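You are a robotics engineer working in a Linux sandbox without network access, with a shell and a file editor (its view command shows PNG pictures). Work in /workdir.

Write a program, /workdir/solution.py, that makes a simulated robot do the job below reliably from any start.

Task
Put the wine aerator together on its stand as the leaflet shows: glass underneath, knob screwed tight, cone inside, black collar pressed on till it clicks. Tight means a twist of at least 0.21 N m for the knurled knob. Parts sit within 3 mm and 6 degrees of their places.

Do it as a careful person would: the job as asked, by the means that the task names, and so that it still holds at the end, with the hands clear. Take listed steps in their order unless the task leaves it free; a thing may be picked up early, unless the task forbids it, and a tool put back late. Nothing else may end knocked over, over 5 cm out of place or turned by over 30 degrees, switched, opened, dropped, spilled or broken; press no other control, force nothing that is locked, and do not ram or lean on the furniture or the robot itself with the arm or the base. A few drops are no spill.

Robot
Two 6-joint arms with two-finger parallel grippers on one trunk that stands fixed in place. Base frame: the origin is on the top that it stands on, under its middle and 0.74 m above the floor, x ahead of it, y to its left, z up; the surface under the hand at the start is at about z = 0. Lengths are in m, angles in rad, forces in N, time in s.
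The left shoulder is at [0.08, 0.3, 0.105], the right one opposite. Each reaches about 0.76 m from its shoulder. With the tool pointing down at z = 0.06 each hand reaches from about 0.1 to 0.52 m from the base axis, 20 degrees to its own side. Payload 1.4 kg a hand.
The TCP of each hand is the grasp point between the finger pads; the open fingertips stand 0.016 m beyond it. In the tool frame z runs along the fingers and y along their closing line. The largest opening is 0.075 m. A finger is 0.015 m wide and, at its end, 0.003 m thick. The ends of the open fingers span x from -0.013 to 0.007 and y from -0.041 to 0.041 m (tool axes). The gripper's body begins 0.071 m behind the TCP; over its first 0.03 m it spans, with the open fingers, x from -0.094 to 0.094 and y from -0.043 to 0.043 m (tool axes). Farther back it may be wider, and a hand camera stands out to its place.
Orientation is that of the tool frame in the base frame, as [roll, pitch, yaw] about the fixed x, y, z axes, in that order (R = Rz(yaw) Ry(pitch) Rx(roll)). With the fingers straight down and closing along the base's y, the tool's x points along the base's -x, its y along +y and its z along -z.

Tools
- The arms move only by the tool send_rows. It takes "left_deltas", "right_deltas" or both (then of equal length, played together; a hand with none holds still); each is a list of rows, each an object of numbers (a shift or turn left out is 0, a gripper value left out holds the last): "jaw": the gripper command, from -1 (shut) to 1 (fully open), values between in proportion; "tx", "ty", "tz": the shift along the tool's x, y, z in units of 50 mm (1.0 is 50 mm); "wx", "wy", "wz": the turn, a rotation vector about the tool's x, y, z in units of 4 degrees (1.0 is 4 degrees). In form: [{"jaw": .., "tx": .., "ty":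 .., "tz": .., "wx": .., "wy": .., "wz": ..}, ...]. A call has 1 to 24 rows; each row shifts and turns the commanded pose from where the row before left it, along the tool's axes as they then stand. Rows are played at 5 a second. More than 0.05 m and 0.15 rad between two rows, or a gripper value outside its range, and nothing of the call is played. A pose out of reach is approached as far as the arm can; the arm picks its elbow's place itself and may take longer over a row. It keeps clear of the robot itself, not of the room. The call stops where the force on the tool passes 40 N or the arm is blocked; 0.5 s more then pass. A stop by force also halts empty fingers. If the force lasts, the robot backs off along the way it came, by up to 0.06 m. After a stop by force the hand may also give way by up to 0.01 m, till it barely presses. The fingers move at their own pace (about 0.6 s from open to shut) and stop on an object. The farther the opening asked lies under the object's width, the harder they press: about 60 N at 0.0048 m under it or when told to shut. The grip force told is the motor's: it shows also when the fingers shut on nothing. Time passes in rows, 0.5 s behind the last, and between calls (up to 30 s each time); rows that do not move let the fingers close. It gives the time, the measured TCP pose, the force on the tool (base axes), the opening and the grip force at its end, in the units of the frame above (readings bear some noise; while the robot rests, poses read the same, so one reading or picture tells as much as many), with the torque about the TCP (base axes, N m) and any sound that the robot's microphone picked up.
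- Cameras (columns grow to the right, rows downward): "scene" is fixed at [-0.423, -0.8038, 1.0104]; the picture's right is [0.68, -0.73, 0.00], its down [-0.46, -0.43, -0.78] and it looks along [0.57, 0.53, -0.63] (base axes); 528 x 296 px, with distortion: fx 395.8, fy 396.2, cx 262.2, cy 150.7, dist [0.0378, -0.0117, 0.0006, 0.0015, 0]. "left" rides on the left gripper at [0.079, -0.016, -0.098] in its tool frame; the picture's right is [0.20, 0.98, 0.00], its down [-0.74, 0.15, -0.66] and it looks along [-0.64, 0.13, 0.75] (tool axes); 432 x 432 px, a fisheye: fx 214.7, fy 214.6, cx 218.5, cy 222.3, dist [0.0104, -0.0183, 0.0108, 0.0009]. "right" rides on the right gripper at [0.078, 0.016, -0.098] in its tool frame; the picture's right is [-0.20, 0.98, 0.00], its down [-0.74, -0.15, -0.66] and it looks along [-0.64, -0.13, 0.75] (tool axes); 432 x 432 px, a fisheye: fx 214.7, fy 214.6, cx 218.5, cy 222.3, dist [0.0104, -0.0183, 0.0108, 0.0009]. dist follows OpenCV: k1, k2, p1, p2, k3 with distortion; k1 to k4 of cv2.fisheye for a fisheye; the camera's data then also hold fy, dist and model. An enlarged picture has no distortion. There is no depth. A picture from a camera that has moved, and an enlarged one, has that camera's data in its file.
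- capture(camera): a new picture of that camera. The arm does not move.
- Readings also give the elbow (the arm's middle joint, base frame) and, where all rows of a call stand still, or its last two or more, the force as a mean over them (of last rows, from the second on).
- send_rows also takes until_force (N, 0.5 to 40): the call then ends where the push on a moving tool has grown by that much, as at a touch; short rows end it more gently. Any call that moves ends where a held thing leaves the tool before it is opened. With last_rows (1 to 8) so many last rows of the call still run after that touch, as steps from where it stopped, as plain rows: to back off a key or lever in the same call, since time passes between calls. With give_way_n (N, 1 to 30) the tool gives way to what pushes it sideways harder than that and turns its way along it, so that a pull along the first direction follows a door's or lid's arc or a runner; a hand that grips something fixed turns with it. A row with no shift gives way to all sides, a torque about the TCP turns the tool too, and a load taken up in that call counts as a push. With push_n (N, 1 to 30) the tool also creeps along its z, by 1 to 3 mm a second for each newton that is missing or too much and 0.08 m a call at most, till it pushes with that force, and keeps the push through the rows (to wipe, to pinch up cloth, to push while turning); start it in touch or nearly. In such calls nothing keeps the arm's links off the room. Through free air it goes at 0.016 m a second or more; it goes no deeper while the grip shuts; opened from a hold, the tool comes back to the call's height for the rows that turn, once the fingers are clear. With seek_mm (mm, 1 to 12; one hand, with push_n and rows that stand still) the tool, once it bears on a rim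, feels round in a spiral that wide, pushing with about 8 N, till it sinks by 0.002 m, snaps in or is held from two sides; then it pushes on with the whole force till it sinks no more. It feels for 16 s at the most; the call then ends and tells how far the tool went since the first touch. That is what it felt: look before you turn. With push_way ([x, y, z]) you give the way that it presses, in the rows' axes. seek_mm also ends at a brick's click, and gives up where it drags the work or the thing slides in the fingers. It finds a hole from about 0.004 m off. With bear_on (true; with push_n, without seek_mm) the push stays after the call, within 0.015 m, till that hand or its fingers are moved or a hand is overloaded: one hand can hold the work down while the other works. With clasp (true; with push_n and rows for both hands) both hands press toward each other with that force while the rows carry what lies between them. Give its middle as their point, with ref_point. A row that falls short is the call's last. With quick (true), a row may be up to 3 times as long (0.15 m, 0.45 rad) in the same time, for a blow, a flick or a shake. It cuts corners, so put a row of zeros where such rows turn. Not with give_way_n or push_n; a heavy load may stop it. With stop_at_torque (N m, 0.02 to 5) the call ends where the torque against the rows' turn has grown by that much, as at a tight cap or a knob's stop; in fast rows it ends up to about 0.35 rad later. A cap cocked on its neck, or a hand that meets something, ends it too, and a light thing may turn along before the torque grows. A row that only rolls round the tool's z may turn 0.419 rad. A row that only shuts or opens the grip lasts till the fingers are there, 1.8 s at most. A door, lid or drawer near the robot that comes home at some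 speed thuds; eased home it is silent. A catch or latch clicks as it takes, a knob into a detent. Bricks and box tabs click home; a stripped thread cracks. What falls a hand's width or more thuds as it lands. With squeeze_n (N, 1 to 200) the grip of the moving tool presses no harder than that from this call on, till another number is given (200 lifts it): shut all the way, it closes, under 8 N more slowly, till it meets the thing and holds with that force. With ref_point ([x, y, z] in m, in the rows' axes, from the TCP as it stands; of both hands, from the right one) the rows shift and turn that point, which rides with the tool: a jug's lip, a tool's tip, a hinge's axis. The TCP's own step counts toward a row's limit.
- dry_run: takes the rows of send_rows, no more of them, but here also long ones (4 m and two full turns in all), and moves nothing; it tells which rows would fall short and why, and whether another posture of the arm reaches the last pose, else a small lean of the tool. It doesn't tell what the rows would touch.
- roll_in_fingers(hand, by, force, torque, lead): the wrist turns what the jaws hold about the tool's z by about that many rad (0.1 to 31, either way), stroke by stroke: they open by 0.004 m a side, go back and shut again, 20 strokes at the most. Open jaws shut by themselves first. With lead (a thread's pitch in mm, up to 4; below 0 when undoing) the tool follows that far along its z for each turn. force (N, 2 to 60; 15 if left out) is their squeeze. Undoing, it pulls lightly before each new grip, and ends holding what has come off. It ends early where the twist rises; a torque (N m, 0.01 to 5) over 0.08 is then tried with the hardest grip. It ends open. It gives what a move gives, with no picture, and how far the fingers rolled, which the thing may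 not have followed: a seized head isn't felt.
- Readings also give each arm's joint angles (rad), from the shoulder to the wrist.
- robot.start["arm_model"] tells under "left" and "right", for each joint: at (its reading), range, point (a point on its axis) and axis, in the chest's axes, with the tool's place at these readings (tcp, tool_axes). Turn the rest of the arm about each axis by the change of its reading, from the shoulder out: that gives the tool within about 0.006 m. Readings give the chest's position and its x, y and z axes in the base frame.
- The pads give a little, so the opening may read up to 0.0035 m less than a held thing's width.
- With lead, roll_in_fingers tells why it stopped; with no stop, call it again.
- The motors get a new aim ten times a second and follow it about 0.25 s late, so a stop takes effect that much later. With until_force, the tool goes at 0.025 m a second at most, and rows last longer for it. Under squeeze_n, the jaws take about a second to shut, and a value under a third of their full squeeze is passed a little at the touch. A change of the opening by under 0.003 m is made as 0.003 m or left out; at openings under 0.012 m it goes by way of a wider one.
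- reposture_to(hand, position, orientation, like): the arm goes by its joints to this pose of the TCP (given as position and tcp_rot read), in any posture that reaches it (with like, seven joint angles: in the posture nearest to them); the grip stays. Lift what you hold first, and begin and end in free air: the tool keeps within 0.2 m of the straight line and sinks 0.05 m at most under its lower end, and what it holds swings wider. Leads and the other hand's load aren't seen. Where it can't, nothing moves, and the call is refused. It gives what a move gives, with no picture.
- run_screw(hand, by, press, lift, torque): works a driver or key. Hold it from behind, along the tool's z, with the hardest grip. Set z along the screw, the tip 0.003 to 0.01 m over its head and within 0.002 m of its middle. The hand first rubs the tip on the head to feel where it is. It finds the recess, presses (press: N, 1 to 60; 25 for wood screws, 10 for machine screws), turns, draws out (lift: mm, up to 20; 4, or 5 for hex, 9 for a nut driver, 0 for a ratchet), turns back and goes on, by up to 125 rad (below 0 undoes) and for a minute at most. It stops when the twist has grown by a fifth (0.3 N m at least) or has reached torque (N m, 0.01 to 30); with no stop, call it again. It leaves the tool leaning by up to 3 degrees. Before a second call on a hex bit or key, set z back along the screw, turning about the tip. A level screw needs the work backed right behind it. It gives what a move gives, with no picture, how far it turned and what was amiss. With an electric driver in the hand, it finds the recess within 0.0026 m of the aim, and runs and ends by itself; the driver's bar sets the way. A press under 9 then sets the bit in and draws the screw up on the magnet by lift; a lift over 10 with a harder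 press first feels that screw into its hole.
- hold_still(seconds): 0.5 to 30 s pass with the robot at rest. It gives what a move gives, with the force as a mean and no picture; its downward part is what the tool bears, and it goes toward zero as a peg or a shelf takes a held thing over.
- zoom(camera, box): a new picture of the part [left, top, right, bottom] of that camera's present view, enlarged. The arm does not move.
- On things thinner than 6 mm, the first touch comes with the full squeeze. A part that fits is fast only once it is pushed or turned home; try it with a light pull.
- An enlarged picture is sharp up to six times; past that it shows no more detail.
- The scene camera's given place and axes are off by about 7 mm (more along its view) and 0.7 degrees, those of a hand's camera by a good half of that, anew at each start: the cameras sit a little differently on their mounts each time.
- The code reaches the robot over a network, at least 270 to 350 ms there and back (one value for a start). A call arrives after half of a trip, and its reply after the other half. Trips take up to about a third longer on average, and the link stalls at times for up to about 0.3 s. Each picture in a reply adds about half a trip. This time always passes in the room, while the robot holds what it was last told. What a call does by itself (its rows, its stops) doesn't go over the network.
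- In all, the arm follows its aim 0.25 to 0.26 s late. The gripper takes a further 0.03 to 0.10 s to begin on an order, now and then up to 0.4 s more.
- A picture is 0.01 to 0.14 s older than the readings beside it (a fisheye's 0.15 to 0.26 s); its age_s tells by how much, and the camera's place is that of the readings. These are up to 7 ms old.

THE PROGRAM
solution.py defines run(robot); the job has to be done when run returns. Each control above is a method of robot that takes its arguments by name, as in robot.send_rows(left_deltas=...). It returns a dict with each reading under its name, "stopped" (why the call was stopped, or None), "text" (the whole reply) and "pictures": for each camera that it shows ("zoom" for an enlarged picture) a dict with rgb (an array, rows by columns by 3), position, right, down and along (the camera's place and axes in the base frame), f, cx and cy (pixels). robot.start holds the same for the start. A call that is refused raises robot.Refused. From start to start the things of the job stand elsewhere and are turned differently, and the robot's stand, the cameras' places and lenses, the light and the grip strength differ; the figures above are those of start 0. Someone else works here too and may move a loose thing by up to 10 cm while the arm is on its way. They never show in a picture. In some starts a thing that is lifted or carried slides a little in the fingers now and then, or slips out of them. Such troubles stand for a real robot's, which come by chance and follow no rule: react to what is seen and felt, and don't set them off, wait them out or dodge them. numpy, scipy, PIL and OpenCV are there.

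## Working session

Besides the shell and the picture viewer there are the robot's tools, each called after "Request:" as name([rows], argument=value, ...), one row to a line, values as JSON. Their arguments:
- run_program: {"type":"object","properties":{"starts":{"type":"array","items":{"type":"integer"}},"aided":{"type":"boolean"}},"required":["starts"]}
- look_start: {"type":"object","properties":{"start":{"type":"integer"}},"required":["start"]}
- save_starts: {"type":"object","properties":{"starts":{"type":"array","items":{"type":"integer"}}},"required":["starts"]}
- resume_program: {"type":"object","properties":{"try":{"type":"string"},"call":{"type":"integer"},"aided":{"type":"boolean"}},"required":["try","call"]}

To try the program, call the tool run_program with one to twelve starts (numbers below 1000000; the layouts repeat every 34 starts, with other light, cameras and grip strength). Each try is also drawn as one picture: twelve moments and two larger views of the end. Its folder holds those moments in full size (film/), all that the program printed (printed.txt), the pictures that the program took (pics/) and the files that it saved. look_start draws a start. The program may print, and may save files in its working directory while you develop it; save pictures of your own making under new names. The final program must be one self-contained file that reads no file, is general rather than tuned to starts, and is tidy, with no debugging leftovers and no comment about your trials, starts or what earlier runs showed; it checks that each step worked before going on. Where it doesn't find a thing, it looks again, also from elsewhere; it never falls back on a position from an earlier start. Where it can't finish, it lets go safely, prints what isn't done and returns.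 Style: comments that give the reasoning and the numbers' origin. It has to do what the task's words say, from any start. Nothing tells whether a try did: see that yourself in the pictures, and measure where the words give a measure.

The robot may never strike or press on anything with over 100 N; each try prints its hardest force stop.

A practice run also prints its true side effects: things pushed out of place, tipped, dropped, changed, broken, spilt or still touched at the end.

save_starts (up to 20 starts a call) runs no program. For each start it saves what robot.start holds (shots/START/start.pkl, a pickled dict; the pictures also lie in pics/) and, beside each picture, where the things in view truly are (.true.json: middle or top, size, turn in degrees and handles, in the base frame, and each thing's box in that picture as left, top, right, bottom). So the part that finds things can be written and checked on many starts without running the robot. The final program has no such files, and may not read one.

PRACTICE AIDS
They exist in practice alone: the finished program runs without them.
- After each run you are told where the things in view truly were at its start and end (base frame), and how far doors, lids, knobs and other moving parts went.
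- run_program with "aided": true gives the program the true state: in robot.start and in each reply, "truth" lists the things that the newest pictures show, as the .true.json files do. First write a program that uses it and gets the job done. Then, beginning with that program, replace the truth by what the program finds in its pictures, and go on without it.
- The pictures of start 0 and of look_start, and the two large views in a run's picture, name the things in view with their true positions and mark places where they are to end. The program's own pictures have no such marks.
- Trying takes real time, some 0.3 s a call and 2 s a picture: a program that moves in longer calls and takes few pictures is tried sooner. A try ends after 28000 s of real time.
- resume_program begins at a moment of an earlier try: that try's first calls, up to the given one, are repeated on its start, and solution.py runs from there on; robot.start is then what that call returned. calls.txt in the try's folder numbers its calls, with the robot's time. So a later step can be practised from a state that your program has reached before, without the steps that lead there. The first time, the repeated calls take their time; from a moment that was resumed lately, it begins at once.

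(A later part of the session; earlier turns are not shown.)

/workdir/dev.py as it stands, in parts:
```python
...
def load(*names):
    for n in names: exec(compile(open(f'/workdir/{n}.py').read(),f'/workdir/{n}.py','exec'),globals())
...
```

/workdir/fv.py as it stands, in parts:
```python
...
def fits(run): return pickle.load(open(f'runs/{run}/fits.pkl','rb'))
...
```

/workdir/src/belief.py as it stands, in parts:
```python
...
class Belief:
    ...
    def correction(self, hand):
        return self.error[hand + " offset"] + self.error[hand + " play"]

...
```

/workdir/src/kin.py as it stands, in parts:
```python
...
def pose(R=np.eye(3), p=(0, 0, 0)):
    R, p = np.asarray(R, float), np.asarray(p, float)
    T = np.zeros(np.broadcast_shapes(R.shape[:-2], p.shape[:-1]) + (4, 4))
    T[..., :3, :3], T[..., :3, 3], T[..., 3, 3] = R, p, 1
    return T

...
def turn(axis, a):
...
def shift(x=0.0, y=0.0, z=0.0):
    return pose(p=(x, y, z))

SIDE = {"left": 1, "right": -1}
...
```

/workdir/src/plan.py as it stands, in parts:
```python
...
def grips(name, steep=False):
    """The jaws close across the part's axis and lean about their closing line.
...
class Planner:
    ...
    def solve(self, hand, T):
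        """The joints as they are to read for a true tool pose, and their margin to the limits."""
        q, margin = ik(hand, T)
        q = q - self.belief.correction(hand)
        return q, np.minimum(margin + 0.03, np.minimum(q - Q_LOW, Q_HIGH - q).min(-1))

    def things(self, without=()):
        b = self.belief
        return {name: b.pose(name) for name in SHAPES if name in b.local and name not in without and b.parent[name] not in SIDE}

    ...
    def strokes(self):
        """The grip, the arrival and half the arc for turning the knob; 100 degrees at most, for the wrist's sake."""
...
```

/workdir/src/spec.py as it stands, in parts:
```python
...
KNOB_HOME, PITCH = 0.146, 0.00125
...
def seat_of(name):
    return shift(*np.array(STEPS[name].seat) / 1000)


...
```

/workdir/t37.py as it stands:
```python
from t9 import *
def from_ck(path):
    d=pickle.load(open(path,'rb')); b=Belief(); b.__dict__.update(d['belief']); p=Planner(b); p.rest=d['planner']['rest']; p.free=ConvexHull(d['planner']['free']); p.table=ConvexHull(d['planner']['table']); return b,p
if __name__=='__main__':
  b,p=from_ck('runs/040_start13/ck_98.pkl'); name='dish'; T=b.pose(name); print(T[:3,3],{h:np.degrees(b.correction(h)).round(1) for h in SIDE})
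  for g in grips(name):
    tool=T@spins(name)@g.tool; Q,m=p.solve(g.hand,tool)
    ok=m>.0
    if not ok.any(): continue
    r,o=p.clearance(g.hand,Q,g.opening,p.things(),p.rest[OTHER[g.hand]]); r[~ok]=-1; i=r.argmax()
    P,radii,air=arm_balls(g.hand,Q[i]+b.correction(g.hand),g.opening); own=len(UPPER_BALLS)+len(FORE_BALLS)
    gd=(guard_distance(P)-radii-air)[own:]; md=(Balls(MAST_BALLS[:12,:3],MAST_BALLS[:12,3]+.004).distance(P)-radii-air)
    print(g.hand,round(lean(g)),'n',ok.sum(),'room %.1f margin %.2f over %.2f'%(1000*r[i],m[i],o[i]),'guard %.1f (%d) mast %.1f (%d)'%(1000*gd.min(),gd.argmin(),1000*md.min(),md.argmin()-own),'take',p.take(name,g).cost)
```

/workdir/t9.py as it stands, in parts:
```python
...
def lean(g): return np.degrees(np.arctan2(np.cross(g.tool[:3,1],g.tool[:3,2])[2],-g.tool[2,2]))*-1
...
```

```bash
cd /workdir && grep -v "^      fit" runs/043_start109/log.txt | grep -v "sighted\|line up\| down \|FOUND\|scan" | cut -c1-130 | awk '/plan knob/{f=1} f' | grep -v " step" | head -120
```

```text
255  535s cpu  59 plan knob 0.5 right False
292  630s cpu  66 seated? knob [-0.1 -0.1 -1. ] [ 0.  -0.2  0. ]
313  688s cpu  68 stroke False 153.6 -15 -0.02
320  707s cpu  69 stroke False 153.8 -15 0.01
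327  726s cpu  70 stroke False 153.9 -15 -0.01
334  744s cpu  71 stroke False 154.0 -15 0.06
341  763s cpu  72 stroke False 154.1 -15 0.07
347  778s cpu  73 stroke False 154.2 -15 0.07
353  793s cpu  74 stroke False 154.3 -15 0.02
360  812s cpu  74 stroke False 154.4 -15 0.0
367  830s cpu  75 stroke False 154.5 -15 0.02
374  849s cpu  76 stroke False 154.7 -15 0.0
381  867s cpu  77 stroke False 154.9 -15 -0.01
387  883s cpu  78 stroke False 156.1 -15 -0.03
394  901s cpu  79 stroke False 156.3 -15 -0.02
400  916s cpu  80 stroke False 156.3 -15 0.05
407  935s cpu  80 stroke False 156.3 -15 0.01
414  954s cpu  81 stroke False 156.1 -15 0.01
420  969s cpu  82 stroke False 156.1 -15 -0.02
426  984s cpu  82 stroke False 156.0 -15 0.03
433 1002s cpu  83 stroke False 155.8 -15 0.03
440 1021s cpu  84 stroke False 155.7 -15 0.01
446 1036s cpu  84 stroke False 155.6 -15 0.01
452 1050s cpu  85 stroke False 155.5 -15 0.0
459 1069s cpu  85 stroke False 155.4 -15 0.03
466 1087s cpu  86 stroke False 155.3 -15 0.03
473 1105s cpu  87 stroke False 155.2 -15 0.05
479 1120s cpu  87 stroke False 155.1 -15 0.01
486 1139s cpu  88 stroke False 155.0 -15 0.03
492 1154s cpu  89 stroke False 154.9 -15 0.05
499 1172s cpu  89 stroke False 154.8 -15 -0.02
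506 1191s cpu  90 stroke False 154.7 -15 -0.06
513 1209s cpu  91 stroke False 154.6 -15 0.04
520 1227s cpu  91 stroke False 154.5 -15 0.01
526 1242s cpu  92 stroke False 154.4 -15 0.04
533 1261s cpu  92 stroke False 154.3 -15 -0.04
540 1279s cpu  93 stroke False 154.2 -15 0.07
547 1298s cpu  94 stroke False 154.1 -15 -0.01
554 1316s cpu  94 stroke False 154.0 -15 -0.01
561 1334s cpu  95 stroke False 153.9 -15 0.0
567 1349s cpu  96 stroke False 153.8 -15 0.01
574 1367s cpu  96 stroke False 153.6 -15 0.08
581 1386s cpu  97 stroke False 153.5 -15 0.0
587 1401s cpu  97 stroke False 153.4 -15 0.01
594 1419s cpu  98 stroke False 153.3 -15 0.04
600 1434s cpu  99 stroke False 153.2 -15 0.02
607 1453s cpu 100 stroke False 153.1 -15 0.02
613 1468s cpu 100 stroke False 153.0 -15 -0.06
619 1483s cpu 101 stroke False 152.9 -15 0.01
626 1502s cpu 102 stroke False 152.8 -15 0.06
633 1520s cpu 102 stroke False 152.7 -15 0.02
640 1539s cpu 103 stroke False 152.6 -15 0.02
647 1558s cpu 104 stroke False 152.5 -15 0.02
653 1572s cpu 105 stroke False 152.4 -15 0.09
660 1590s cpu 105 stroke False 152.3 -15 0.07
667 1609s cpu 106 stroke False 152.2 -15 0.01
674 1627s cpu 106 stroke False 152.1 -15 0.0
680 1642s cpu 107 stroke False 152.0 -15 0.05
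687 1660s cpu 108 stroke False 151.9 -15 0.03
694 1679s cpu 109 stroke False 151.7 -15 0.02
701 1697s cpu 109 stroke False 151.6 -15 -0.01
708 1716s cpu 110 stroke False 151.5 -15 0.02
715 1734s cpu 111 stroke False 151.4 -15 0.02
722 1753s cpu 111 stroke False 151.3 -15 0.02
728 1768s cpu 112 stroke False 151.2 -15 0.05
735 1787s cpu 113 stroke False 151.1 -15 -0.01
742 1805s cpu 114 stroke False 151.0 -15 -0.01
749 1824s cpu 114 stroke False 150.9 -15 0.01
756 1842s cpu 115 stroke False 150.8 -15 0.0
763 1860s cpu 116 stroke False 150.7 -15 0.03
769 1876s cpu 116 stroke False 150.6 -15 0.03
776 1894s cpu 117 stroke False 150.4 -15 -0.03
782 1909s cpu 118 stroke False 150.2 -15 -0.01
788 1924s cpu 119 stroke False 150.1 -15 0.02
795 1943s cpu 120 stroke False 150.0 -15 0.1
802 1962s cpu 121 stroke False 149.9 -15 0.15
815 1991s cpu 124 stroke True 150.1 -2 0.42
Trouble: the knob binds before it is down
818 1998s cpu 124 seated? knob [ 0.4 -0.9 -3. ] [1.8 1.8 0. ]
839 2058s cpu 127 stroke False 147.5 -50 0.11
848 2084s cpu 128 stroke False 147.3 -50 0.09
857 2110s cpu 128 stroke False 147.3 -50 0.05
866 2136s cpu 129 stroke False 147.3 -50 0.05
875 2162s cpu 130 stroke False 147.3 -50 0.08
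884 2188s cpu 131 stroke False 147.3 -50 0.05
893 2214s cpu 131 stroke False 147.4 -50 0.09
902 2240s cpu 132 stroke False 147.3 -50 0.04
911 2266s cpu 133 stroke False 147.3 -50 0.12
920 2292s cpu 134 stroke False 147.4 -50 0.05
929 2318s cpu 135 stroke False 147.3 -50 0.1
937 2341s cpu 136 stroke False 147.3 -50 0.06
946 2366s cpu 136 stroke False 147.3 -50 0.12
955 2392s cpu 137 stroke False 147.4 -50 0.17
969 2425s cpu 140 stroke True 147.4 33 0.42
972 2431s cpu 140 plan body 1.3 right False
1012 2528s cpu 147 seated? body [-0.  -0.4 -0.2] [ 0.3  0.2 -0. ]
1012 2528s cpu 147 plan cone 0.5 left False
1055 2635s cpu 154 seated? cone [ 0.1 -0.7  0.1] [0.4 0.  0. ]
1055 2635s cpu 154 plan collar 1.9 right False
1088 2724s cpu 159 press 4 [-0.6, 0.5, 3.4] 
1089 2729s cpu 159 press 8 [-0.5, 1.1, 7.1] 
1090 2733s cpu 159 press 12 [0.6, 1.2, 12.0] 
   TEXT 1091 heard: snap
1091 2737s cpu 159 press 16 [-0.5, 0.6, 13.8] heard: snap
1097 2755s cpu 159 seated? collar [-0.   0.4  0.4] [ 0.2 -0.1  0. ]
1097 2755s cpu 160 plan sieve 0.8 right False
1126 2829s cpu 165 seated? sieve [ 0.1 -0.1 -0. ] [ 0.3 -0.2 -0. ]
The aerator is put together.
1131 2839s cpu 165 DONE 9 ['glass 2.3mm 0deg', 'knob 2.2mm 1deg', 'body 3.3mm 1deg']
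```

```bash
cd /workdir && export OMP_NUM_THREADS=1 OPENBLAS_NUM_THREADS=1; ulimit -v 2500000; awk '/seated\? knob/{f=1} f' runs/043_start109/log.txt | cut -c1-150 | head -70; python - <<'E'
from t37 import *
F=pickle.load(open('runs/043_start109/fits.pkl','rb'))
last=None
for i,f in enumerate(F):
    if f['name']=='knob' and f['call']>280:
        t=f['truth']; s=(t['knob']['centre'],t['arm']['yaw'],t['base']['yaw'],t['column']['yaw'],t['base']['centre'],t['arm']['centre'])
        if i%12==0: print(i,f['call'],s,t['knob']['yaw'],round(f['q'],2))
b,p=from_ck('runs/043_start109/ck_292.pkl')
for p.caution in (1,.6,.25):
  v=p.strokes(); print(v and (v.grip.hand,lean(v.grip),np.degrees(v.half),v.cost))
E
```

```text
292  630s cpu  66 seated? knob [-0.1 -0.1 -1. ] [ 0.  -0.2  0. ]
      fit207@298 left knob q=0.30 m=0.6 n=402 move [ 2.1  1.7 -1.4  0.4  0.1  0.6] vs truth [-1. -0. -3.]
      fit208@298 left knob q=0.29 m=0.3 n=402 move [ 2.1  1.7 -1.4  0.4  0.1  1. ] vs truth [-1. -0. -3.]
      fit209@300 left knob q=0.32 m=0.6 n=498 move [-0.4 -0.6 -0.1  0.1 -0.2 -0.1] vs truth [-3. -2. -2.]
      fit210@302 left knob q=0.38 m=0.9 n=509 move [-0.9 -0.4 -0.  -0.1 -0.2 -0.1] vs truth [-3. -2. -2.]
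      fit211@304 left knob q=0.41 m=4.6 n=545 move [-1.2 -0.7  0.6 -0.2 -0.2 -0.1] vs truth [-4. -2. -1.]
      fit212@306 left knob q=0.37 m=2.1 n=548 move [ 0.6  0.5 -0.5  0.  -0.1  0.1] vs truth [-2. -1. -2.]
      fit213@308 left knob q=0.38 m=0.1 n=269 move [ 0.1  0.1 -0.  -0.1 -0.1  0. ] vs truth [-2. -1. -2.]
      fit214@308 left arm q=0.43 m=11.9 n=517 move [ 0.5 -0.5 -1.8  1.8 -0.7  0.2] vs truth [-2. -1. -2.]
      fit215@310 left knob q=0.39 m=0.2 n=275 move [ 0.1  0.3 -0.1 -0.1 -0.1  0.1] vs truth [-3. -2. -0.]
      fit216@310 left arm q=0.30 m=1.7 n=462 move [ 0.3  0.  -0.2  0.6 -0.3 -0.1] vs truth [-2. -1. -0.]
313  688s cpu  68 stroke False 153.6 -15 -0.02
      fit217@315 left knob q=0.40 m=0.1 n=264 move [ 0.1  0.2 -0.1 -0.1  0.1  0. ] vs truth [-3. -2. -0.]
      fit218@315 left arm q=0.40 m=5.3 n=474 move [ 0.2 -0.4 -0.4  0.4 -0.7 -1.1] vs truth [-3. -2.  0.]
      fit219@317 left knob q=0.37 m=0.4 n=271 move [-1.  -0.4 -0.1 -0.2 -0.  -0.1] vs truth [-4. -3. -0.]
      fit220@317 left arm q=0.30 m=0.6 n=466 move [ 0.3 -0.  -0.3  0.2 -0.1 -0.3] vs truth [-3. -2.  1.]
      fit221@317 left arm q=0.33 m=0.3 n=466 move [-0.   0.  -0.   0.3 -0.6  0.3] vs truth [-4. -3.  1.]
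320  707s cpu  69 stroke False 153.8 -15 0.01
      fit222@322 left knob q=0.40 m=0.2 n=264 move [ 0.5  0.4  0.3 -0.2  0.1  0.1] vs truth [-3. -2.  0.]
      fit223@322 left arm q=0.39 m=1.1 n=474 move [ 0.3 -0.5 -0.4  0.1 -0.2  0.3] vs truth [-2. -3.  0.]
      fit224@324 left knob q=0.36 m=0.3 n=267 move [-0.4  0.4  0.2 -0.2  0.   0. ] vs truth [-4. -2.  0.]
      fit225@324 left arm q=0.28 m=0.5 n=462 move [ 0.1  0.  -0.2  0.2  0.1 -0.3] vs truth [-2. -2.  1.]
      fit226@324 left arm q=0.29 m=0.2 n=462 move [ 0.1  0.  -0.3  0.3  0.3 -0.2] vs truth [-3. -2.  1.]
327  726s cpu  70 stroke False 153.9 -15 -0.01
      fit227@329 left knob q=0.39 m=0.1 n=263 move [-0.4 -0.1 -0.1 -0.1  0.1 -0. ] vs truth [-4. -2. -0.]
      fit228@329 left arm q=0.37 m=0.6 n=476 move [ 0.2 -0.4 -0.4  0.   0.1  0.1] vs truth [-3. -3.  1.]
      fit229@331 left knob q=0.36 m=0.4 n=271 move [ 0.3  0.8  0.3 -0.2 -0.1  0.2] vs truth [-3. -2.  0.]
      fit230@331 left arm q=0.28 m=1.1 n=480 move [ 0.5 -0.1 -0.3  0.3  0.1 -0.3] vs truth [-2. -2.  1.]
      fit231@331 left arm q=0.30 m=0.2 n=480 move [ 0.   0.  -0.   0.5 -0.3  0.3] vs truth [-3. -3.  1.]
334  744s cpu  71 stroke False 154.0 -15 0.06
      fit232@336 left knob q=0.40 m=0.2 n=263 move [-0.6 -0.7  0.3 -0.1  0.  -0.1] vs truth [-4. -3.  0.]
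      fit233@336 left arm q=0.41 m=2.3 n=483 move [ 0.2 -0.3 -0.4  0.3  0.1  0.8] vs truth [-3. -3.  1.]
      fit234@338 left knob q=0.37 m=0.2 n=267 move [-0.   0.5  0.5 -0.1 -0.1  0.1] vs truth [-3. -2.  1.]
      fit235@338 left arm q=0.33 m=0.9 n=465 move [ 0.2 -0.1 -0.3  0.3  0.1  0.2] vs truth [-2. -2.  1.]
341  763s cpu  72 stroke False 154.1 -15 0.07
      fit236@343 left knob q=0.38 m=0.1 n=264 move [-0.3 -0.1  0.1 -0.2  0.1 -0. ] vs truth [-3. -2.  1.]
      fit237@343 left arm q=0.42 m=1.5 n=473 move [ 0.1 -0.1 -0.3  0.5  0.  -0.2] vs truth [-2. -2.  1.]
      fit238@345 left knob q=0.37 m=0.6 n=269 move [-1.1 -0.3 -0.2 -0.2 -0.1 -0.1] vs truth [-4. -3.  1.]
      fit239@345 left arm q=0.28 m=1.1 n=477 move [ 0.2  0.  -0.4  0.3  0.1 -0.4] vs truth [-2. -2.  1.]
      fit240@345 left arm q=0.32 m=0.2 n=477 move [-0.3  0.1 -0.2  0.5  0.   0.3] vs truth [-3. -3.  1.]
347  778s cpu  73 stroke False 154.2 -15 0.07
      fit241@349 left knob q=0.37 m=0.5 n=266 move [ 0.7  0.8  0.1 -0.2  0.   0.2] vs truth [-2. -2.  1.]
      fit242@349 left arm q=0.41 m=0.9 n=487 move [ 0.2 -0.3 -0.4  0.1  0.3  0. ] vs truth [-2. -3.  1.]
      fit243@351 left knob q=0.36 m=0.3 n=267 move [-0.5 -0.2  0.  -0.2 -0.1 -0. ] vs truth [-4. -3.  1.]
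      fit244@351 left arm q=0.34 m=1.0 n=467 move [ 0.1 -0.1 -0.3  0.3  0.1  0.3] vs truth [-2. -3.  1.]
353  793s cpu  74 stroke False 154.3 -15 0.02
      fit245@355 left knob q=0.37 m=0.1 n=262 move [-0.1  0.1  0.2 -0.2 -0.1  0. ] vs truth [-3. -3.  2.]
      fit246@355 left arm q=0.40 m=1.1 n=480 move [ 0.2 -0.3 -0.4  0.1  0.3 -0.4] vs truth [-2. -3.  1.]
      fit247@357 left knob q=0.35 m=0.6 n=268 move [-0.6  0.3  0.2 -0.2 -0.3  0. ] vs truth [-4. -3.  2.]
      fit248@357 left arm q=0.33 m=1.1 n=473 move [ 0.  -0.1 -0.3  0.4  0.2  0.2] vs truth [-2. -3.  1.]
360  812s cpu  74 stroke False 154.4 -15 0.0
      fit249@362 left knob q=0.36 m=0.2 n=262 move [ 0.4  0.3 -0.1 -0.2 -0.1  0.1] vs truth [-3. -2.  2.]
      fit250@362 left arm q=0.41 m=1.0 n=483 move [ 0.2 -0.3 -0.4  0.2  0.3 -0.1] vs truth [-2. -3.  1.]
      fit251@364 left knob q=0.34 m=0.4 n=271 move [-0.6 -0.2  0.3 -0.2 -0.2 -0. ] vs truth [-4. -3.  2.]
      fit252@364 left arm q=0.31 m=1.3 n=473 move [ 0.1 -0.1 -0.3  0.4  0.2  0.2] vs truth [-2. -3.  1.]
367  830s cpu  75 stroke False 154.5 -15 0.02
      fit253@369 left knob q=0.36 m=0.2 n=267 move [-0.2 -0.3  0.3 -0.3 -0.1 -0. ] vs truth [-3. -3.  2.]
      fit254@369 left arm q=0.39 m=2.6 n=494 move [ 0.1 -0.2 -0.4  0.7  0.1 -0.2] vs truth [-2. -3.  1.]
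      fit255@371 left knob q=0.33 m=0.7 n=267 move [-0.5  0.2  0.2 -0.3 -0.2  0. ] vs truth [-3. -3.  2.]
      fit256@371 left arm q=0.31 m=2.5 n=474 move [-0.1  0.  -0.3  0.7  0.   0.2] vs truth [-2. -3.  1.]
374  849s cpu  76 stroke False 154.7 -15 0.0
      fit257@376 left knob q=0.36 m=0.3 n=262 move [ 0.5  0.2 -0.3 -0.2 -0.1  0.1] vs truth [-2. -3.  2.]
      fit258@376 left arm q=0.36 m=1.5 n=482 move [ 0.3 -0.4 -0.5  0.3  0.2 -0.4] vs truth [-1. -3.  2.]
      fit259@378 left knob q=0.33 m=0.8 n=272 move [-0.2  0.3  0.2 -0.4 -0.3  0.1] vs truth [-3. -3.  2.]
      fit260@378 left arm q=0.31 m=2.5 n=494 move [-0.  -0.1 -0.4  0.6  0.1  0.2] vs truth [-2. -3.  2.]
381  867s cpu  77 stroke False 154.9 -15 -0.01
      fit261@383 left knob q=0.30 m=0.8 n=269 move [-0.7 -0.2  0.6 -0.4 -0.2 -0.1] vs truth [-3. -3.  3.]
      fit262@383 left knob q=0.32 m=0.3 n=269 move [-0.7 -0.2  0.6 -0.6 -0.3 -0.2] vs truth [-3. -3.  3.]
      fit263@383 left arm q=0.21 m=5.2 n=514 move [ 0.1 -0.1 -1.  -0.1 -0.4 -0.5] vs truth [-3. -3.  3.]
      fit264@383 left arm q=0.36 m=20.2 n=514 move [-0.1  0.1 -3.5  0.8  1.2 -0.4] vs truth [-3. -3.  2.]
276 398 ([0.323, -0.088, 0.184], 147.0, 147.0, -123.0, [0.281, -0.061, 0.03], [0.282, -0.061, 0.157]) -172.0 0.29
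288 416 ([0.323, -0.088, 0.183], 147.0, 147.0, -123.0, [0.281, -0.061, 0.03], [0.282, -0.061, 0.157]) 100.0 0.34
300 435 ([0.323, -0.088, 0.183], 147.0, 147.0, -123.0, [0.281, -0.061, 0.03], [0.282, -0.061, 0.157]) 12.0 0.35
312 454 ([0.323, -0.088, 0.183], 147.0, 147.0, -123.0, [0.281, -0.061, 0.03], [0.281, -0.062, 0.157]) -77.0 0.37
324 475 ([0.323, -0.088, 0.182], 147.0, 147.0, -123.0, [0.281, -0.061, 0.03], [0.282, -0.062, 0.157]) -166.0 0.37
336 494 ([0.323, -0.088, 0.182], 147.0, 147.0, -123.0, [0.281, -0.061, 0.03], [0.281, -0.062, 0.157]) 106.0 0.38
348 515 ([0.323, -0.088, 0.182], 147.0, 147.0, -123.0, [0.281, -0.061, 0.03], [0.281, -0.062, 0.157]) 16.0 0.37
360 535 ([0.323, -0.088, 0.181], 147.0, 147.0, -123.0, [0.281, -0.061, 0.03], [0.281, -0.062, 0.157]) -72.0 0.35
372 556 ([0.323, -0.088, 0.181], 147.0, 147.0, -123.0, [0.281, -0.061, 0.03], [0.282, -0.062, 0.157]) -161.0 0.38
384 576 ([0.323, -0.088, 0.181], 147.0, 147.0, -123.0, [0.281, -0.061, 0.03], [0.281, -0.062, 0.157]) 109.0 0.37
420 630 ([0.323, -0.088, 0.18], 147.0, 147.0, -123.0, [0.281, -0.061, 0.03], [0.282, -0.062, 0.157]) -128.0 0.33
432 649 ([0.323, -0.088, 0.18], 147.0, 147.0, -123.0, [0.281, -0.061, 0.03], [0.281, -0.062, 0.157]) 142.0 0.37
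444 669 ([0.323, -0.088, 0.179], 147.0, 147.0, -123.0, [0.281, -0.061, 0.03], [0.281, -0.062, 0.157]) 53.0 0.37
456 689 ([0.323, -0.088, 0.179], 147.0, 147.0, -123.0, [0.281, -0.061, 0.03], [0.281, -0.062, 0.157]) -37.0 0.37
492 746 ([0.323, -0.088, 0.178], 147.0, 147.0, -123.0, [0.281, -0.061, 0.03], [0.282, -0.062, 0.157]) 84.0 0.34
504 767 ([0.323, -0.088, 0.178], 147.0, 147.0, -123.0, [0.281, -0.061, 0.03], [0.281, -0.062, 0.157]) -4.0 0.37
516 784 ([0.323, -0.088, 0.178], 146.0, 147.0, -123.0, [0.281, -0.061, 0.03], [0.282, -0.061, 0.158]) -93.0 0.37
552 826 ([0.323, -0.088, 0.177], 145.0, 147.0, -123.0, [0.281, -0.061, 0.03], [0.282, -0.061, 0.158]) -159.0 0.32
564 850 ([0.323, -0.089, 0.177], 145.0, 147.0, -124.0, [0.281, -0.061, 0.03], [0.283, -0.06, 0.158]) -160.0 0.4
588 898 ([0.322, -0.089, 0.177], 145.0, 147.0, -124.0, [0.281, -0.062, 0.03], [0.283, -0.061, 0.158]) -163.0 0.45
('left', np.float64(36.000000000000014), np.float64(14.999999999999998), np.float64(6.378175402222918))
('left', np.float64(36.000000000000014), np.float64(20.0), np.float64(5.12321424835921))
('left', np.float64(43.0), np.float64(29.999999999999996), np.float64(4.508712112187763))
```

```bash
cd /workdir && export OMP_NUM_THREADS=1 OPENBLAS_NUM_THREADS=1; ulimit -v 2500000; cat > t44.py <<'E'
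from t37 import *
for ck in (292,818):
  b,p=from_ck(f'runs/043_start109/ck_{ck}.pkl'); print({h:np.degrees(b.correction(h)).round(1) for h in SIDE},{h:np.degrees(p.rest[h]).round() for h in SIDE}, b.local['arm'][:3,3])
  step=np.radians(5); turns,things=turn(2,np.arange(72)*step),p.things()
  for grip in grips('knob'):
    ends=[b.pose("column")@shift(z=z) for z in (KNOB_HOME,seat_of("knob")[2,3])]
    cost=p.cost(grip.hand,np.array([T@turns@grip.tool for T in ends]),grip.parting,{n:T for n,T in things.items() if n!='knob'})
    m=p.solve(grip.hand,ends[1]@turns@grip.tool)[1]
    if (m>.05).any() and lean(grip)>0: print(grip.hand[0],'%3d'%round(lean(grip)),''.join('#' if np.isfinite(c) else '.' if x>.05 else ' ' for c,x in zip(cost,m)))
  v=p.strokes(); print(v and (v.grip.hand,lean(v.grip),np.degrees(v.half),v.cost))
E
timeout 300 python t44.py
```

```text
{'left': array([ 1.2,  0.4,  0.8, -0.3,  2.1,  2.8]), 'right': array([-0.7, -0.1,  0.7,  1.1, -0.5,  2.3])} {'left': array([ 90.,  -9.,  49.,  74., -23.,  86.]), 'right': array([  0.,  -9.,  49.,  74.,  23., -86.])} [-0.0003 -0.0002  0.1361]
r  10                                                ........                 
r  20                                       ##........................        
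l  28                         ........########                                
r  28                                      ####........................       
l  36                      ............########..                             
r  36                                      ####........................       
l  43                     .............########...                            
r  43                                      ####........................       
l  48                    ...............########...                           
r  48                                      #####.......................       
l  53                    ...............#######....                           
r  53                                      ####........................       
l  60                   ..................#####.....                          
r  60                                      ...#........................       
('left', np.float64(36.000000000000014), np.float64(14.999999999999998), np.float64(6.378175402222918))
{'left': array([ 1.4, -1.1,  2.7, -1.7,  2.5,  3.7]), 'right': array([-0.6, -0.6,  0.8,  1. , -0.5,  2.5])} {'left': array([ 90.,  -9.,  49.,  74., -23.,  86.]), 'right': array([  0.,  -9.,  49.,  74.,  23., -86.])} [ 0.0001 -0.0001  0.13  ]
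r  10                                             ##############              
r  20                                       ##########################        
l  28                          ##############                                 
r  28                                      ############################       
l  36                      #####################                              
r  36                                     ##############################      
l  43                     ########################                            
r  43                                     ##############################      
l  48                    ##########################                           
r  48                                      ############################       
l  53                    ##########################                           
r  53                                      ############################       
l  60                   ################..##########                          
r  60                                      ..##########################       
('right', np.float64(36.000000000000014), np.float64(50.0), np.float64(2.4097876575387183))
```

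```bash
cd /workdir && awk '/seated\? arm/{f=1} f' runs/043_start109/log.txt | cut -c1-150 | head -75
```

```text
255  535s cpu  59 seated? arm [0.  0.2 2.3] [1.2 1.  0.2]
255  535s cpu  59 plan knob 0.5 right False
      fit176@262 right knob q=0.35 m=2.0 n=395 move [-0.2  2.4  3.8  0.6  0.5  0. ] vs truth [-3.  1.  4.]
      fit177@264 right knob q=0.36 m=1.4 n=493 move [-0.8 -0.1  1.   0.1  0.3  0. ] vs truth [-4. -1.  1.]
      fit178@266 right knob q=0.41 m=2.1 n=522 move [-0.9 -0.2  1.2  0.1  0.2  0. ] vs truth [-4. -1.  1.]
      fit179@268 right knob q=0.39 m=2.5 n=562 move [-0.7  0.1  0.2  0.1  0.2  0. ] vs truth [-4. -1.  0.]
      fit180@271 right knob q=0.53 m=0.4 n=414 move [-0.4 -0.7 -0.2 -0.1  0.2 -0. ] vs truth [-3. -2. -0.]
      fit181@274 right knob q=0.49 m=0.0 n=466 move [ 0.1  0.  -0.1 -0.   0.  -0. ] vs truth [-3. -2. -3.]
      fit182@275 right base q=0.34 m=1.3 n=543 move [-4.3 -1.3 -1.8 -0.4  0.3  0.8] vs truth [-4. -4. -1.]
      fit183@276 right column q=0.48 m=12.1 n=260 move [-0.2  0.6 -1.   2.1  1.6 -0.1] vs truth [-2. -3. -2.]
      fit184@277 scene base q=0.43 m=0.5 n=763 move [-0.6 -1.   0.1  0.  -0.  -0.2] vs truth [-3. -2. -1.]
      fit185@278 left base q=0.29 m=1.0 n=479 move [-3.2  2.2 -1.1  0.1  0.2  0. ] vs truth [-6. -0. -1.]
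      fit186@280 right arm q=0.33 m=12.9 n=442 move [ 1.1 -0.3  4.6 -0.8 -0.7  0.4] vs truth [-3. -1. -1.]
      fit187@280 right column q=0.24 m=0.1 n=94 move [-0.2  0.   0.1  0.  -0.1 -0. ] vs truth [-4. -1. -1.]
      fit188@280 right column q=0.38 m=0.3 n=94 move [-1.6 -0.  -0.1  0.4  0.   0.2] vs truth [-5. -2. -1.]
      fit189@280 right knob q=0.48 m=0.0 n=279 move [-0.1 -0.1  0.1 -0.   0.  -0. ] vs truth [-4. -2. -4.]
      fit190@281 scene arm q=0.31 m=5.6 n=124 move [ 2.   0.3  2.  -0.1  0.3 -0.5] vs truth [-4. -1.  2.]
      fit191@281 scene column q=0.50 m=0.1 n=75 move [ 0.1  0.3  0.3  0.1 -0.1 -0.1] vs truth [-3. -3. -5.]
281  602s cpu  63 line up knob [ 0.8 -0.4  2.5] [ 0.4 -0.3 -0.4]
      fit192@283 right arm q=0.35 m=3.8 n=462 move [-0.5  0.6  0.7 -0.7 -0.2  0.3] vs truth [-3. -1. -2.]
      fit193@283 right column q=0.24 m=0.5 n=99 move [-0.4  0.  -0.   0.1 -0.1 -0. ] vs truth [-4. -2. -1.]
      fit194@283 right column q=0.27 m=0.1 n=99 move [-0.8  0.1  0.   0.2 -0.   0.2] vs truth [-5. -2. -1.]
      fit195@283 right knob q=0.47 m=0.0 n=286 move [-0. -0.  0. -0. -0.  0.] vs truth [-3. -2. -2.]
      fit196@284 scene arm q=0.35 m=0.2 n=132 move [ 0.  -0.1  0.5  0.1 -0.  -0.1] vs truth [-4. -1.  1.]
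      fit197@284 scene column q=0.52 m=0.1 n=78 move [-0.1 -0.   0.1 -0.1  0.  -0.1] vs truth [-3. -2. -3.]
284  608s cpu  64 line up knob [-1.1 -0.6 -0.4] [-0.2 -0.1  0.2]
      fit198@286 right arm q=0.36 m=0.9 n=462 move [ 0.2  0.4  0.1 -0.2 -0.   0. ] vs truth [-3. -1. -1.]
      fit199@286 right column q=0.28 m=0.3 n=103 move [-0.3  0.3 -0.1  0.1  0.   0. ] vs truth [-4. -2. -1.]
      fit200@286 right column q=0.29 m=0.1 n=103 move [-0.5  0.3 -0.1  0.2  0.   0.1] vs truth [-4. -2. -1.]
      fit201@286 right knob q=0.47 m=0.1 n=291 move [ 0.1  0.  -0.1 -0.   0.  -0. ] vs truth [-2. -2. -2.]
286  613s cpu  65 line up knob [-0.3 -0.4 -0.5] [-0.  -0.1 -0. ]
      fit202@288 right arm q=0.23 m=4.8 n=318 move [-0.7 -0.2 -0.6 -0.6 -0.8  1.1] vs truth [-4. -1. -1.]
      fit203@288 right arm q=0.27 m=1.2 n=318 move [-0.6 -0.1 -0.5 -0.3 -1.2  1.3] vs truth [-4. -1. -1.]
      fit204@288 right column q=0.40 m=1.3 n=77 move [-0.5  0.5 -0.4  0.2 -0.  -0. ] vs truth [-3. -2. -1.]
      fit205@288 right knob q=0.55 m=0.1 n=238 move [-0.  -0.1 -0.  -0.2  0.2  0. ] vs truth [-2. -2. -1.]
288  619s cpu  65 down knob 0.0 0 [1.1 0.3 1.3] [ 0.4  0.2 -0.9]
      fit206@292 right knob q=0.33 m=0.8 n=411 move [ 1.3 -0.1 -2.   0.   0.4 -0.1] vs truth [-3. -2. -2.]
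292  630s cpu  66 seated? knob [-0.1 -0.1 -1. ] [ 0.  -0.2  0. ]
      fit207@298 left knob q=0.30 m=0.6 n=402 move [ 2.1  1.7 -1.4  0.4  0.1  0.6] vs truth [-1. -0. -3.]
      fit208@298 left knob q=0.29 m=0.3 n=402 move [ 2.1  1.7 -1.4  0.4  0.1  1. ] vs truth [-1. -0. -3.]
      fit209@300 left knob q=0.32 m=0.6 n=498 move [-0.4 -0.6 -0.1  0.1 -0.2 -0.1] vs truth [-3. -2. -2.]
      fit210@302 left knob q=0.38 m=0.9 n=509 move [-0.9 -0.4 -0.  -0.1 -0.2 -0.1] vs truth [-3. -2. -2.]
      fit211@304 left knob q=0.41 m=4.6 n=545 move [-1.2 -0.7  0.6 -0.2 -0.2 -0.1] vs truth [-4. -2. -1.]
      fit212@306 left knob q=0.37 m=2.1 n=548 move [ 0.6  0.5 -0.5  0.  -0.1  0.1] vs truth [-2. -1. -2.]
      fit213@308 left knob q=0.38 m=0.1 n=269 move [ 0.1  0.1 -0.  -0.1 -0.1  0. ] vs truth [-2. -1. -2.]
      fit214@308 left arm q=0.43 m=11.9 n=517 move [ 0.5 -0.5 -1.8  1.8 -0.7  0.2] vs truth [-2. -1. -2.]
      fit215@310 left knob q=0.39 m=0.2 n=275 move [ 0.1  0.3 -0.1 -0.1 -0.1  0.1] vs truth [-3. -2. -0.]
      fit216@310 left arm q=0.30 m=1.7 n=462 move [ 0.3  0.  -0.2  0.6 -0.3 -0.1] vs truth [-2. -1. -0.]
313  688s cpu  68 stroke False 153.6 -15 -0.02
      fit217@315 left knob q=0.40 m=0.1 n=264 move [ 0.1  0.2 -0.1 -0.1  0.1  0. ] vs truth [-3. -2. -0.]
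      fit218@315 left arm q=0.40 m=5.3 n=474 move [ 0.2 -0.4 -0.4  0.4 -0.7 -1.1] vs truth [-3. -2.  0.]
      fit219@317 left knob q=0.37 m=0.4 n=271 move [-1.  -0.4 -0.1 -0.2 -0.  -0.1] vs truth [-4. -3. -0.]
      fit220@317 left arm q=0.30 m=0.6 n=466 move [ 0.3 -0.  -0.3  0.2 -0.1 -0.3] vs truth [-3. -2.  1.]
      fit221@317 left arm q=0.33 m=0.3 n=466 move [-0.   0.  -0.   0.3 -0.6  0.3] vs truth [-4. -3.  1.]
320  707s cpu  69 stroke False 153.8 -15 0.01
      fit222@322 left knob q=0.40 m=0.2 n=264 move [ 0.5  0.4  0.3 -0.2  0.1  0.1] vs truth [-3. -2.  0.]
      fit223@322 left arm q=0.39 m=1.1 n=474 move [ 0.3 -0.5 -0.4  0.1 -0.2  0.3] vs truth [-2. -3.  0.]
      fit224@324 left knob q=0.36 m=0.3 n=267 move [-0.4  0.4  0.2 -0.2  0.   0. ] vs truth [-4. -2.  0.]
      fit225@324 left arm q=0.28 m=0.5 n=462 move [ 0.1  0.  -0.2  0.2  0.1 -0.3] vs truth [-2. -2.  1.]
      fit226@324 left arm q=0.29 m=0.2 n=462 move [ 0.1  0.  -0.3  0.3  0.3 -0.2] vs truth [-3. -2.  1.]
327  726s cpu  70 stroke False 153.9 -15 -0.01
      fit227@329 left knob q=0.39 m=0.1 n=263 move [-0.4 -0.1 -0.1 -0.1  0.1 -0. ] vs truth [-4. -2. -0.]
      fit228@329 left arm q=0.37 m=0.6 n=476 move [ 0.2 -0.4 -0.4  0.   0.1  0.1] vs truth [-3. -3.  1.]
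      fit229@331 left knob q=0.36 m=0.4 n=271 move [ 0.3  0.8  0.3 -0.2 -0.1  0.2] vs truth [-3. -2.  0.]
      fit230@331 left arm q=0.28 m=1.1 n=480 move [ 0.5 -0.1 -0.3  0.3  0.1 -0.3] vs truth [-2. -2.  1.]
      fit231@331 left arm q=0.30 m=0.2 n=480 move [ 0.   0.  -0.   0.5 -0.3  0.3] vs truth [-3. -3.  1.]
334  744s cpu  71 stroke False 154.0 -15 0.06
      fit232@336 left knob q=0.40 m=0.2 n=263 move [-0.6 -0.7  0.3 -0.1  0.  -0.1] vs truth [-4. -3.  0.]
      fit233@336 left arm q=0.41 m=2.3 n=483 move [ 0.2 -0.3 -0.4  0.3  0.1  0.8] vs truth [-3. -3.  1.]
      fit234@338 left knob q=0.37 m=0.2 n=267 move [-0.   0.5  0.5 -0.1 -0.1  0.1] vs truth [-3. -2.  1.]
      fit235@338 left arm q=0.33 m=0.9 n=465 move [ 0.2 -0.1 -0.3  0.3  0.1  0.2] vs truth [-2. -2.  1.]
341  763s cpu  72 stroke False 154.1 -15 0.07
      fit236@343 left knob q=0.38 m=0.1 n=264 move [-0.3 -0.1  0.1 -0.2  0.1 -0. ] vs truth [-3. -2.  1.]
      fit237@343 left arm q=0.42 m=1.5 n=473 move [ 0.1 -0.1 -0.3  0.5  0.  -0.2] vs truth [-2. -2.  1.]
      fit238@345 left knob q=0.37 m=0.6 n=269 move [-1.1 -0.3 -0.2 -0.2 -0.1 -0.1] vs truth [-4. -3.  1.]
```

```bash
cd /workdir && export OMP_NUM_THREADS=1 OPENBLAS_NUM_THREADS=1; ulimit -v 2500000; awk '/plan arm/{f=1} f' runs/043_start109/log.txt | cut -c1-150 | awk '/plan knob/{exit} 1' | tail -42; python - <<'E'
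from t37 import *
F=pickle.load(open('runs/043_start109/fits.pkl','rb'))
last=None
for i,f in enumerate(F):
    if 235<f['call']<420 and 'arm' in f['truth']:
        t=f['truth']; s=(t['arm']['centre'],t['arm']['tilt'],t['arm']['yaw'],t['column']['centre'],t['column']['tilt'],t['knob']['centre'][2])
        if s!=last: print(i,f['call'],s)
        last=s
E
```

```text
      fit143@232 right arm q=0.37 m=1.6 n=100 move [ 0.1 -0.6 -1.8  0.1 -0.2  0.2] vs truth [-3. -0. -1.]
232  481s cpu  51 line up arm [ 0.3 -1.1  3.1] [-0.4 -0.1  0.1]
      fit144@234 left arm q=0.30 m=0.2 n=1180 move [-0.1  0.2  0.1  0.   0.   0. ] vs truth [-4.  0.  0.]
      fit145@234 left arm q=0.30 m=0.0 n=1180 move [-0.2  0.3  0.1  0.1  0.   0. ] vs truth [-4.  0.  0.]
      fit146@235 right column q=0.41 m=0.3 n=51 move [ 0.6 -0.1 -0.1 -0.  -0.  -0. ] vs truth [-3. -2. -1.]
      fit147@235 right arm q=0.35 m=0.8 n=100 move [ 0.7 -0.3 -0.2 -0.  -0.1  0.2] vs truth [-3. -1.  0.]
235  487s cpu  52 line up arm [-0.5  0.3  1.4] [-0.1  0.  -0. ]
      fit148@237 left arm q=0.30 m=0.2 n=1140 move [ 0.2 -0.1 -0.1  0.   0.   0. ] vs truth [-4. -0. -0.]
      fit149@238 right column q=0.44 m=0.1 n=46 move [ 0.3 -0.2  0.2 -0.1 -0.  -0. ] vs truth [-3. -2. -1.]
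      fit150@238 right arm q=0.38 m=0.6 n=98 move [ 0.8 -0.1 -0.1 -0.1 -0.1  0.1] vs truth [-3. -1.  0.]
238  493s cpu  53 line up arm [-0.5  1.6  0.2] [ 0.1 -0.  -0.1]
      fit151@240 left arm q=0.31 m=0.0 n=1145 move [ 0.1  0.1  0.1 -0.  -0.   0.1] vs truth [-3. -1.  0.]
      fit152@241 right column q=0.50 m=0.1 n=46 move [ 0.3 -0.1  0.1 -0.1 -0.  -0. ] vs truth [-3. -2. -1.]
      fit153@241 right arm q=0.38 m=0.1 n=98 move [ 0.1  0.6 -0.8  0.  -0.   0. ] vs truth [-3. -1. -0.]
241  498s cpu  53 line up arm [-0.5  0.9  0.3] [ 0.  -0.  -0.2]
      fit154@243 left arm q=0.29 m=0.0 n=1144 move [-0.1 -0.  -0.1  0.   0.  -0. ] vs truth [-3. -1. -0.]
      fit155@243 left arm q=0.29 m=0.0 n=1144 move [-0.1 -0.  -0.1  0.   0.  -0. ] vs truth [-3. -1. -0.]
243  504s cpu  54 line up arm [0.4 0.2 1.6] [-0.3 -0.1  0.1]
      fit156@245 left column q=0.07 m=0.4 n=39 move [-0.4 -2.7  2.7 -0.4 -0.2 -0.2] vs truth [-4. -4.  2.]
      fit157@245 left column q=0.07 m=0.1 n=39 move [-0.1 -2.   1.6 -0.1 -0.1 -0.5] vs truth [-4. -4.  1.]
      fit158@245 left arm q=0.29 m=0.3 n=951 move [ 0.2  0.   0.3 -0.2 -0.2  0.1] vs truth [-2.  0. -0.]
      fit159@245 left arm q=0.29 m=0.0 n=951 move [ 0.2 -0.   0.3 -0.2 -0.2  0.1] vs truth [-2.  0. -0.]
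      fit160@246 left column q=0.14 m=0.0 n=83 move [-0.3  0.2 -0.4  0.   0.  -0. ] vs truth [-4. -2. -1.]
      fit161@246 left column q=0.32 m=1.1 n=83 move [ 1.3 -0.5 -1.  -0.2  0.3 -3.3] vs truth [-2. -2. -2.]
246  509s cpu  56 down arm 9.0 0 [-1.   1.1 11.7] [-0.2 -0.5  3.5]
      fit162@248 left column q=0.12 m=0.1 n=45 move [ 1.1  0.2  0.9 -0.  -0.1  0.1] vs truth [-2. -3. -0.]
      fit163@248 left column q=0.18 m=0.2 n=45 move [ 0.2  2.4 -0.6  0.3 -0.3  1.3] vs truth [-3. -1. -1.]
      fit164@248 left arm q=0.28 m=2.8 n=907 move [ 0.2  0.1  1.2 -0.7 -0.5  0.2] vs truth [-3.  0. -1.]
      fit165@248 left arm q=0.28 m=0.0 n=907 move [ 0.3  0.   1.2 -0.8 -0.4  0.2] vs truth [-3.  0. -1.]
      fit166@249 left column q=0.22 m=0.1 n=78 move [ 0.5  1.3 -1.1  0.2 -0.1  0.1] vs truth [-3. -2. -2.]
      fit167@249 left column q=0.25 m=0.6 n=78 move [ 1.  -0.1 -0.4 -0.1  0.  -2.7] vs truth [-2. -3. -1.]
249  516s cpu  57 down arm 11.7 1.5 [-1.2  0.9 10. ] [-0.4  0.5  0.7]
      fit168@251 left column q=0.17 m=0.0 n=66 move [ 0.6  0.7 -0.3  0.1 -0.1  0. ] vs truth [-2. -3. -1.]
      fit169@251 left column q=0.22 m=0.3 n=66 move [ 0.5  2.1 -0.   0.3 -0.5  1.8] vs truth [-3. -1. -1.]
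      fit170@251 left arm q=0.14 m=6.4 n=849 move [ 0.4  0.5  1.8 -0.8 -0.4  0.2] vs truth [-3. -1. -1.]
      fit171@251 left arm q=0.30 m=0.4 n=849 move [ 1.8  0.6  4.8 -2.6 -2.1  1.2] vs truth [-2. -1. -0.]
251  523s cpu  58 down arm -0.5 0 [ 0.6 -0.6  8.3] [-3.7 -1.2 -0.1]
      fit172@255 left arm q=0.29 m=11.6 n=765 move [-0.5  0.5  8.3 -4.3 -2.6  0.7] vs truth [-3.  0.  0.]
      fit173@255 left arm q=0.29 m=9.8 n=765 move [-0.5  0.4  8.3 -4.5 -2.6  0.7] vs truth [-3.  0.  0.]
      fit174@255 left column q=0.18 m=0.4 n=138 move [ 0.7  0.8  0.1  0.2 -0.2  0.2] vs truth [-3. -1. -1.]
      fit175@255 left column q=0.20 m=0.2 n=138 move [ 0.5  1.5  0.2  0.4 -0.3  0.9] vs truth [-3. -0. -1.]
255  535s cpu  59 seated? arm [0.  0.2 2.3] [1.2 1.  0.2]
148 237 ([0.282, -0.064, 0.177], 0, 148.0, [0.323, -0.088, 0.1], 0, 0.011)
151 240 ([0.282, -0.063, 0.177], 0, 148.0, [0.323, -0.088, 0.1], 0, 0.011)
154 243 ([0.281, -0.062, 0.176], 0, 147.0, [0.323, -0.088, 0.1], 0, 0.011)
156 245 ([0.281, -0.062, 0.169], 1, 147.0, [0.323, -0.088, 0.1], 0, 0.011)
160 246 ([0.281, -0.062, 0.169], 1, 148.0, [0.323, -0.088, 0.1], 0, 0.011)
162 248 ([0.283, -0.06, 0.168], 1, 145.0, [0.323, -0.088, 0.1], 0, 0.011)
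168 251 ([0.282, -0.06, 0.164], 4, 146.0, [0.323, -0.088, 0.1], 0, 0.011)
172 255 ([0.281, -0.061, 0.162], 6, 147.0, [0.323, -0.088, 0.1], 0, 0.011)
180 271 ([0.281, -0.061, 0.162], 6, 147.0, [0.323, -0.088, 0.1], 0, 0.037)
181 274 ([0.281, -0.061, 0.162], 6, 147.0, [0.323, -0.088, 0.1], 0, 0.209)
186 280 ([0.281, -0.061, 0.162], 6, 147.0, [0.323, -0.088, 0.1], 0, 0.195)
192 283 ([0.281, -0.061, 0.162], 6, 147.0, [0.323, -0.088, 0.1], 0, 0.197)
202 288 ([0.281, -0.062, 0.16], 7, 147.0, [0.322, -0.088, 0.1], 0, 0.187)
206 292 ([0.281, -0.062, 0.161], 5, 147.0, [0.323, -0.088, 0.1], 0, 0.185)
217 315 ([0.282, -0.061, 0.16], 5, 147.0, [0.323, -0.088, 0.1], 0, 0.185)
222 322 ([0.281, -0.061, 0.16], 5, 147.0, [0.323, -0.088, 0.1], 0, 0.185)
227 329 ([0.281, -0.061, 0.16], 4, 147.0, [0.323, -0.088, 0.1], 0, 0.185)
232 336 ([0.281, -0.062, 0.16], 4, 147.0, [0.323, -0.088, 0.1], 0, 0.185)
236 343 ([0.281, -0.062, 0.16], 4, 147.0, [0.323, -0.088, 0.1], 0, 0.184)
257 376 ([0.281, -0.062, 0.159], 3, 147.0, [0.323, -0.088, 0.1], 0, 0.184)
261 383 ([0.282, -0.062, 0.157], 2, 147.0, [0.323, -0.088, 0.1], 0, 0.184)
273 396 ([0.282, -0.061, 0.157], 2, 147.0, [0.323, -0.088, 0.1], 0, 0.184)
283 409 ([0.282, -0.061, 0.157], 2, 147.0, [0.323, -0.088, 0.1], 0, 0.183)
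```

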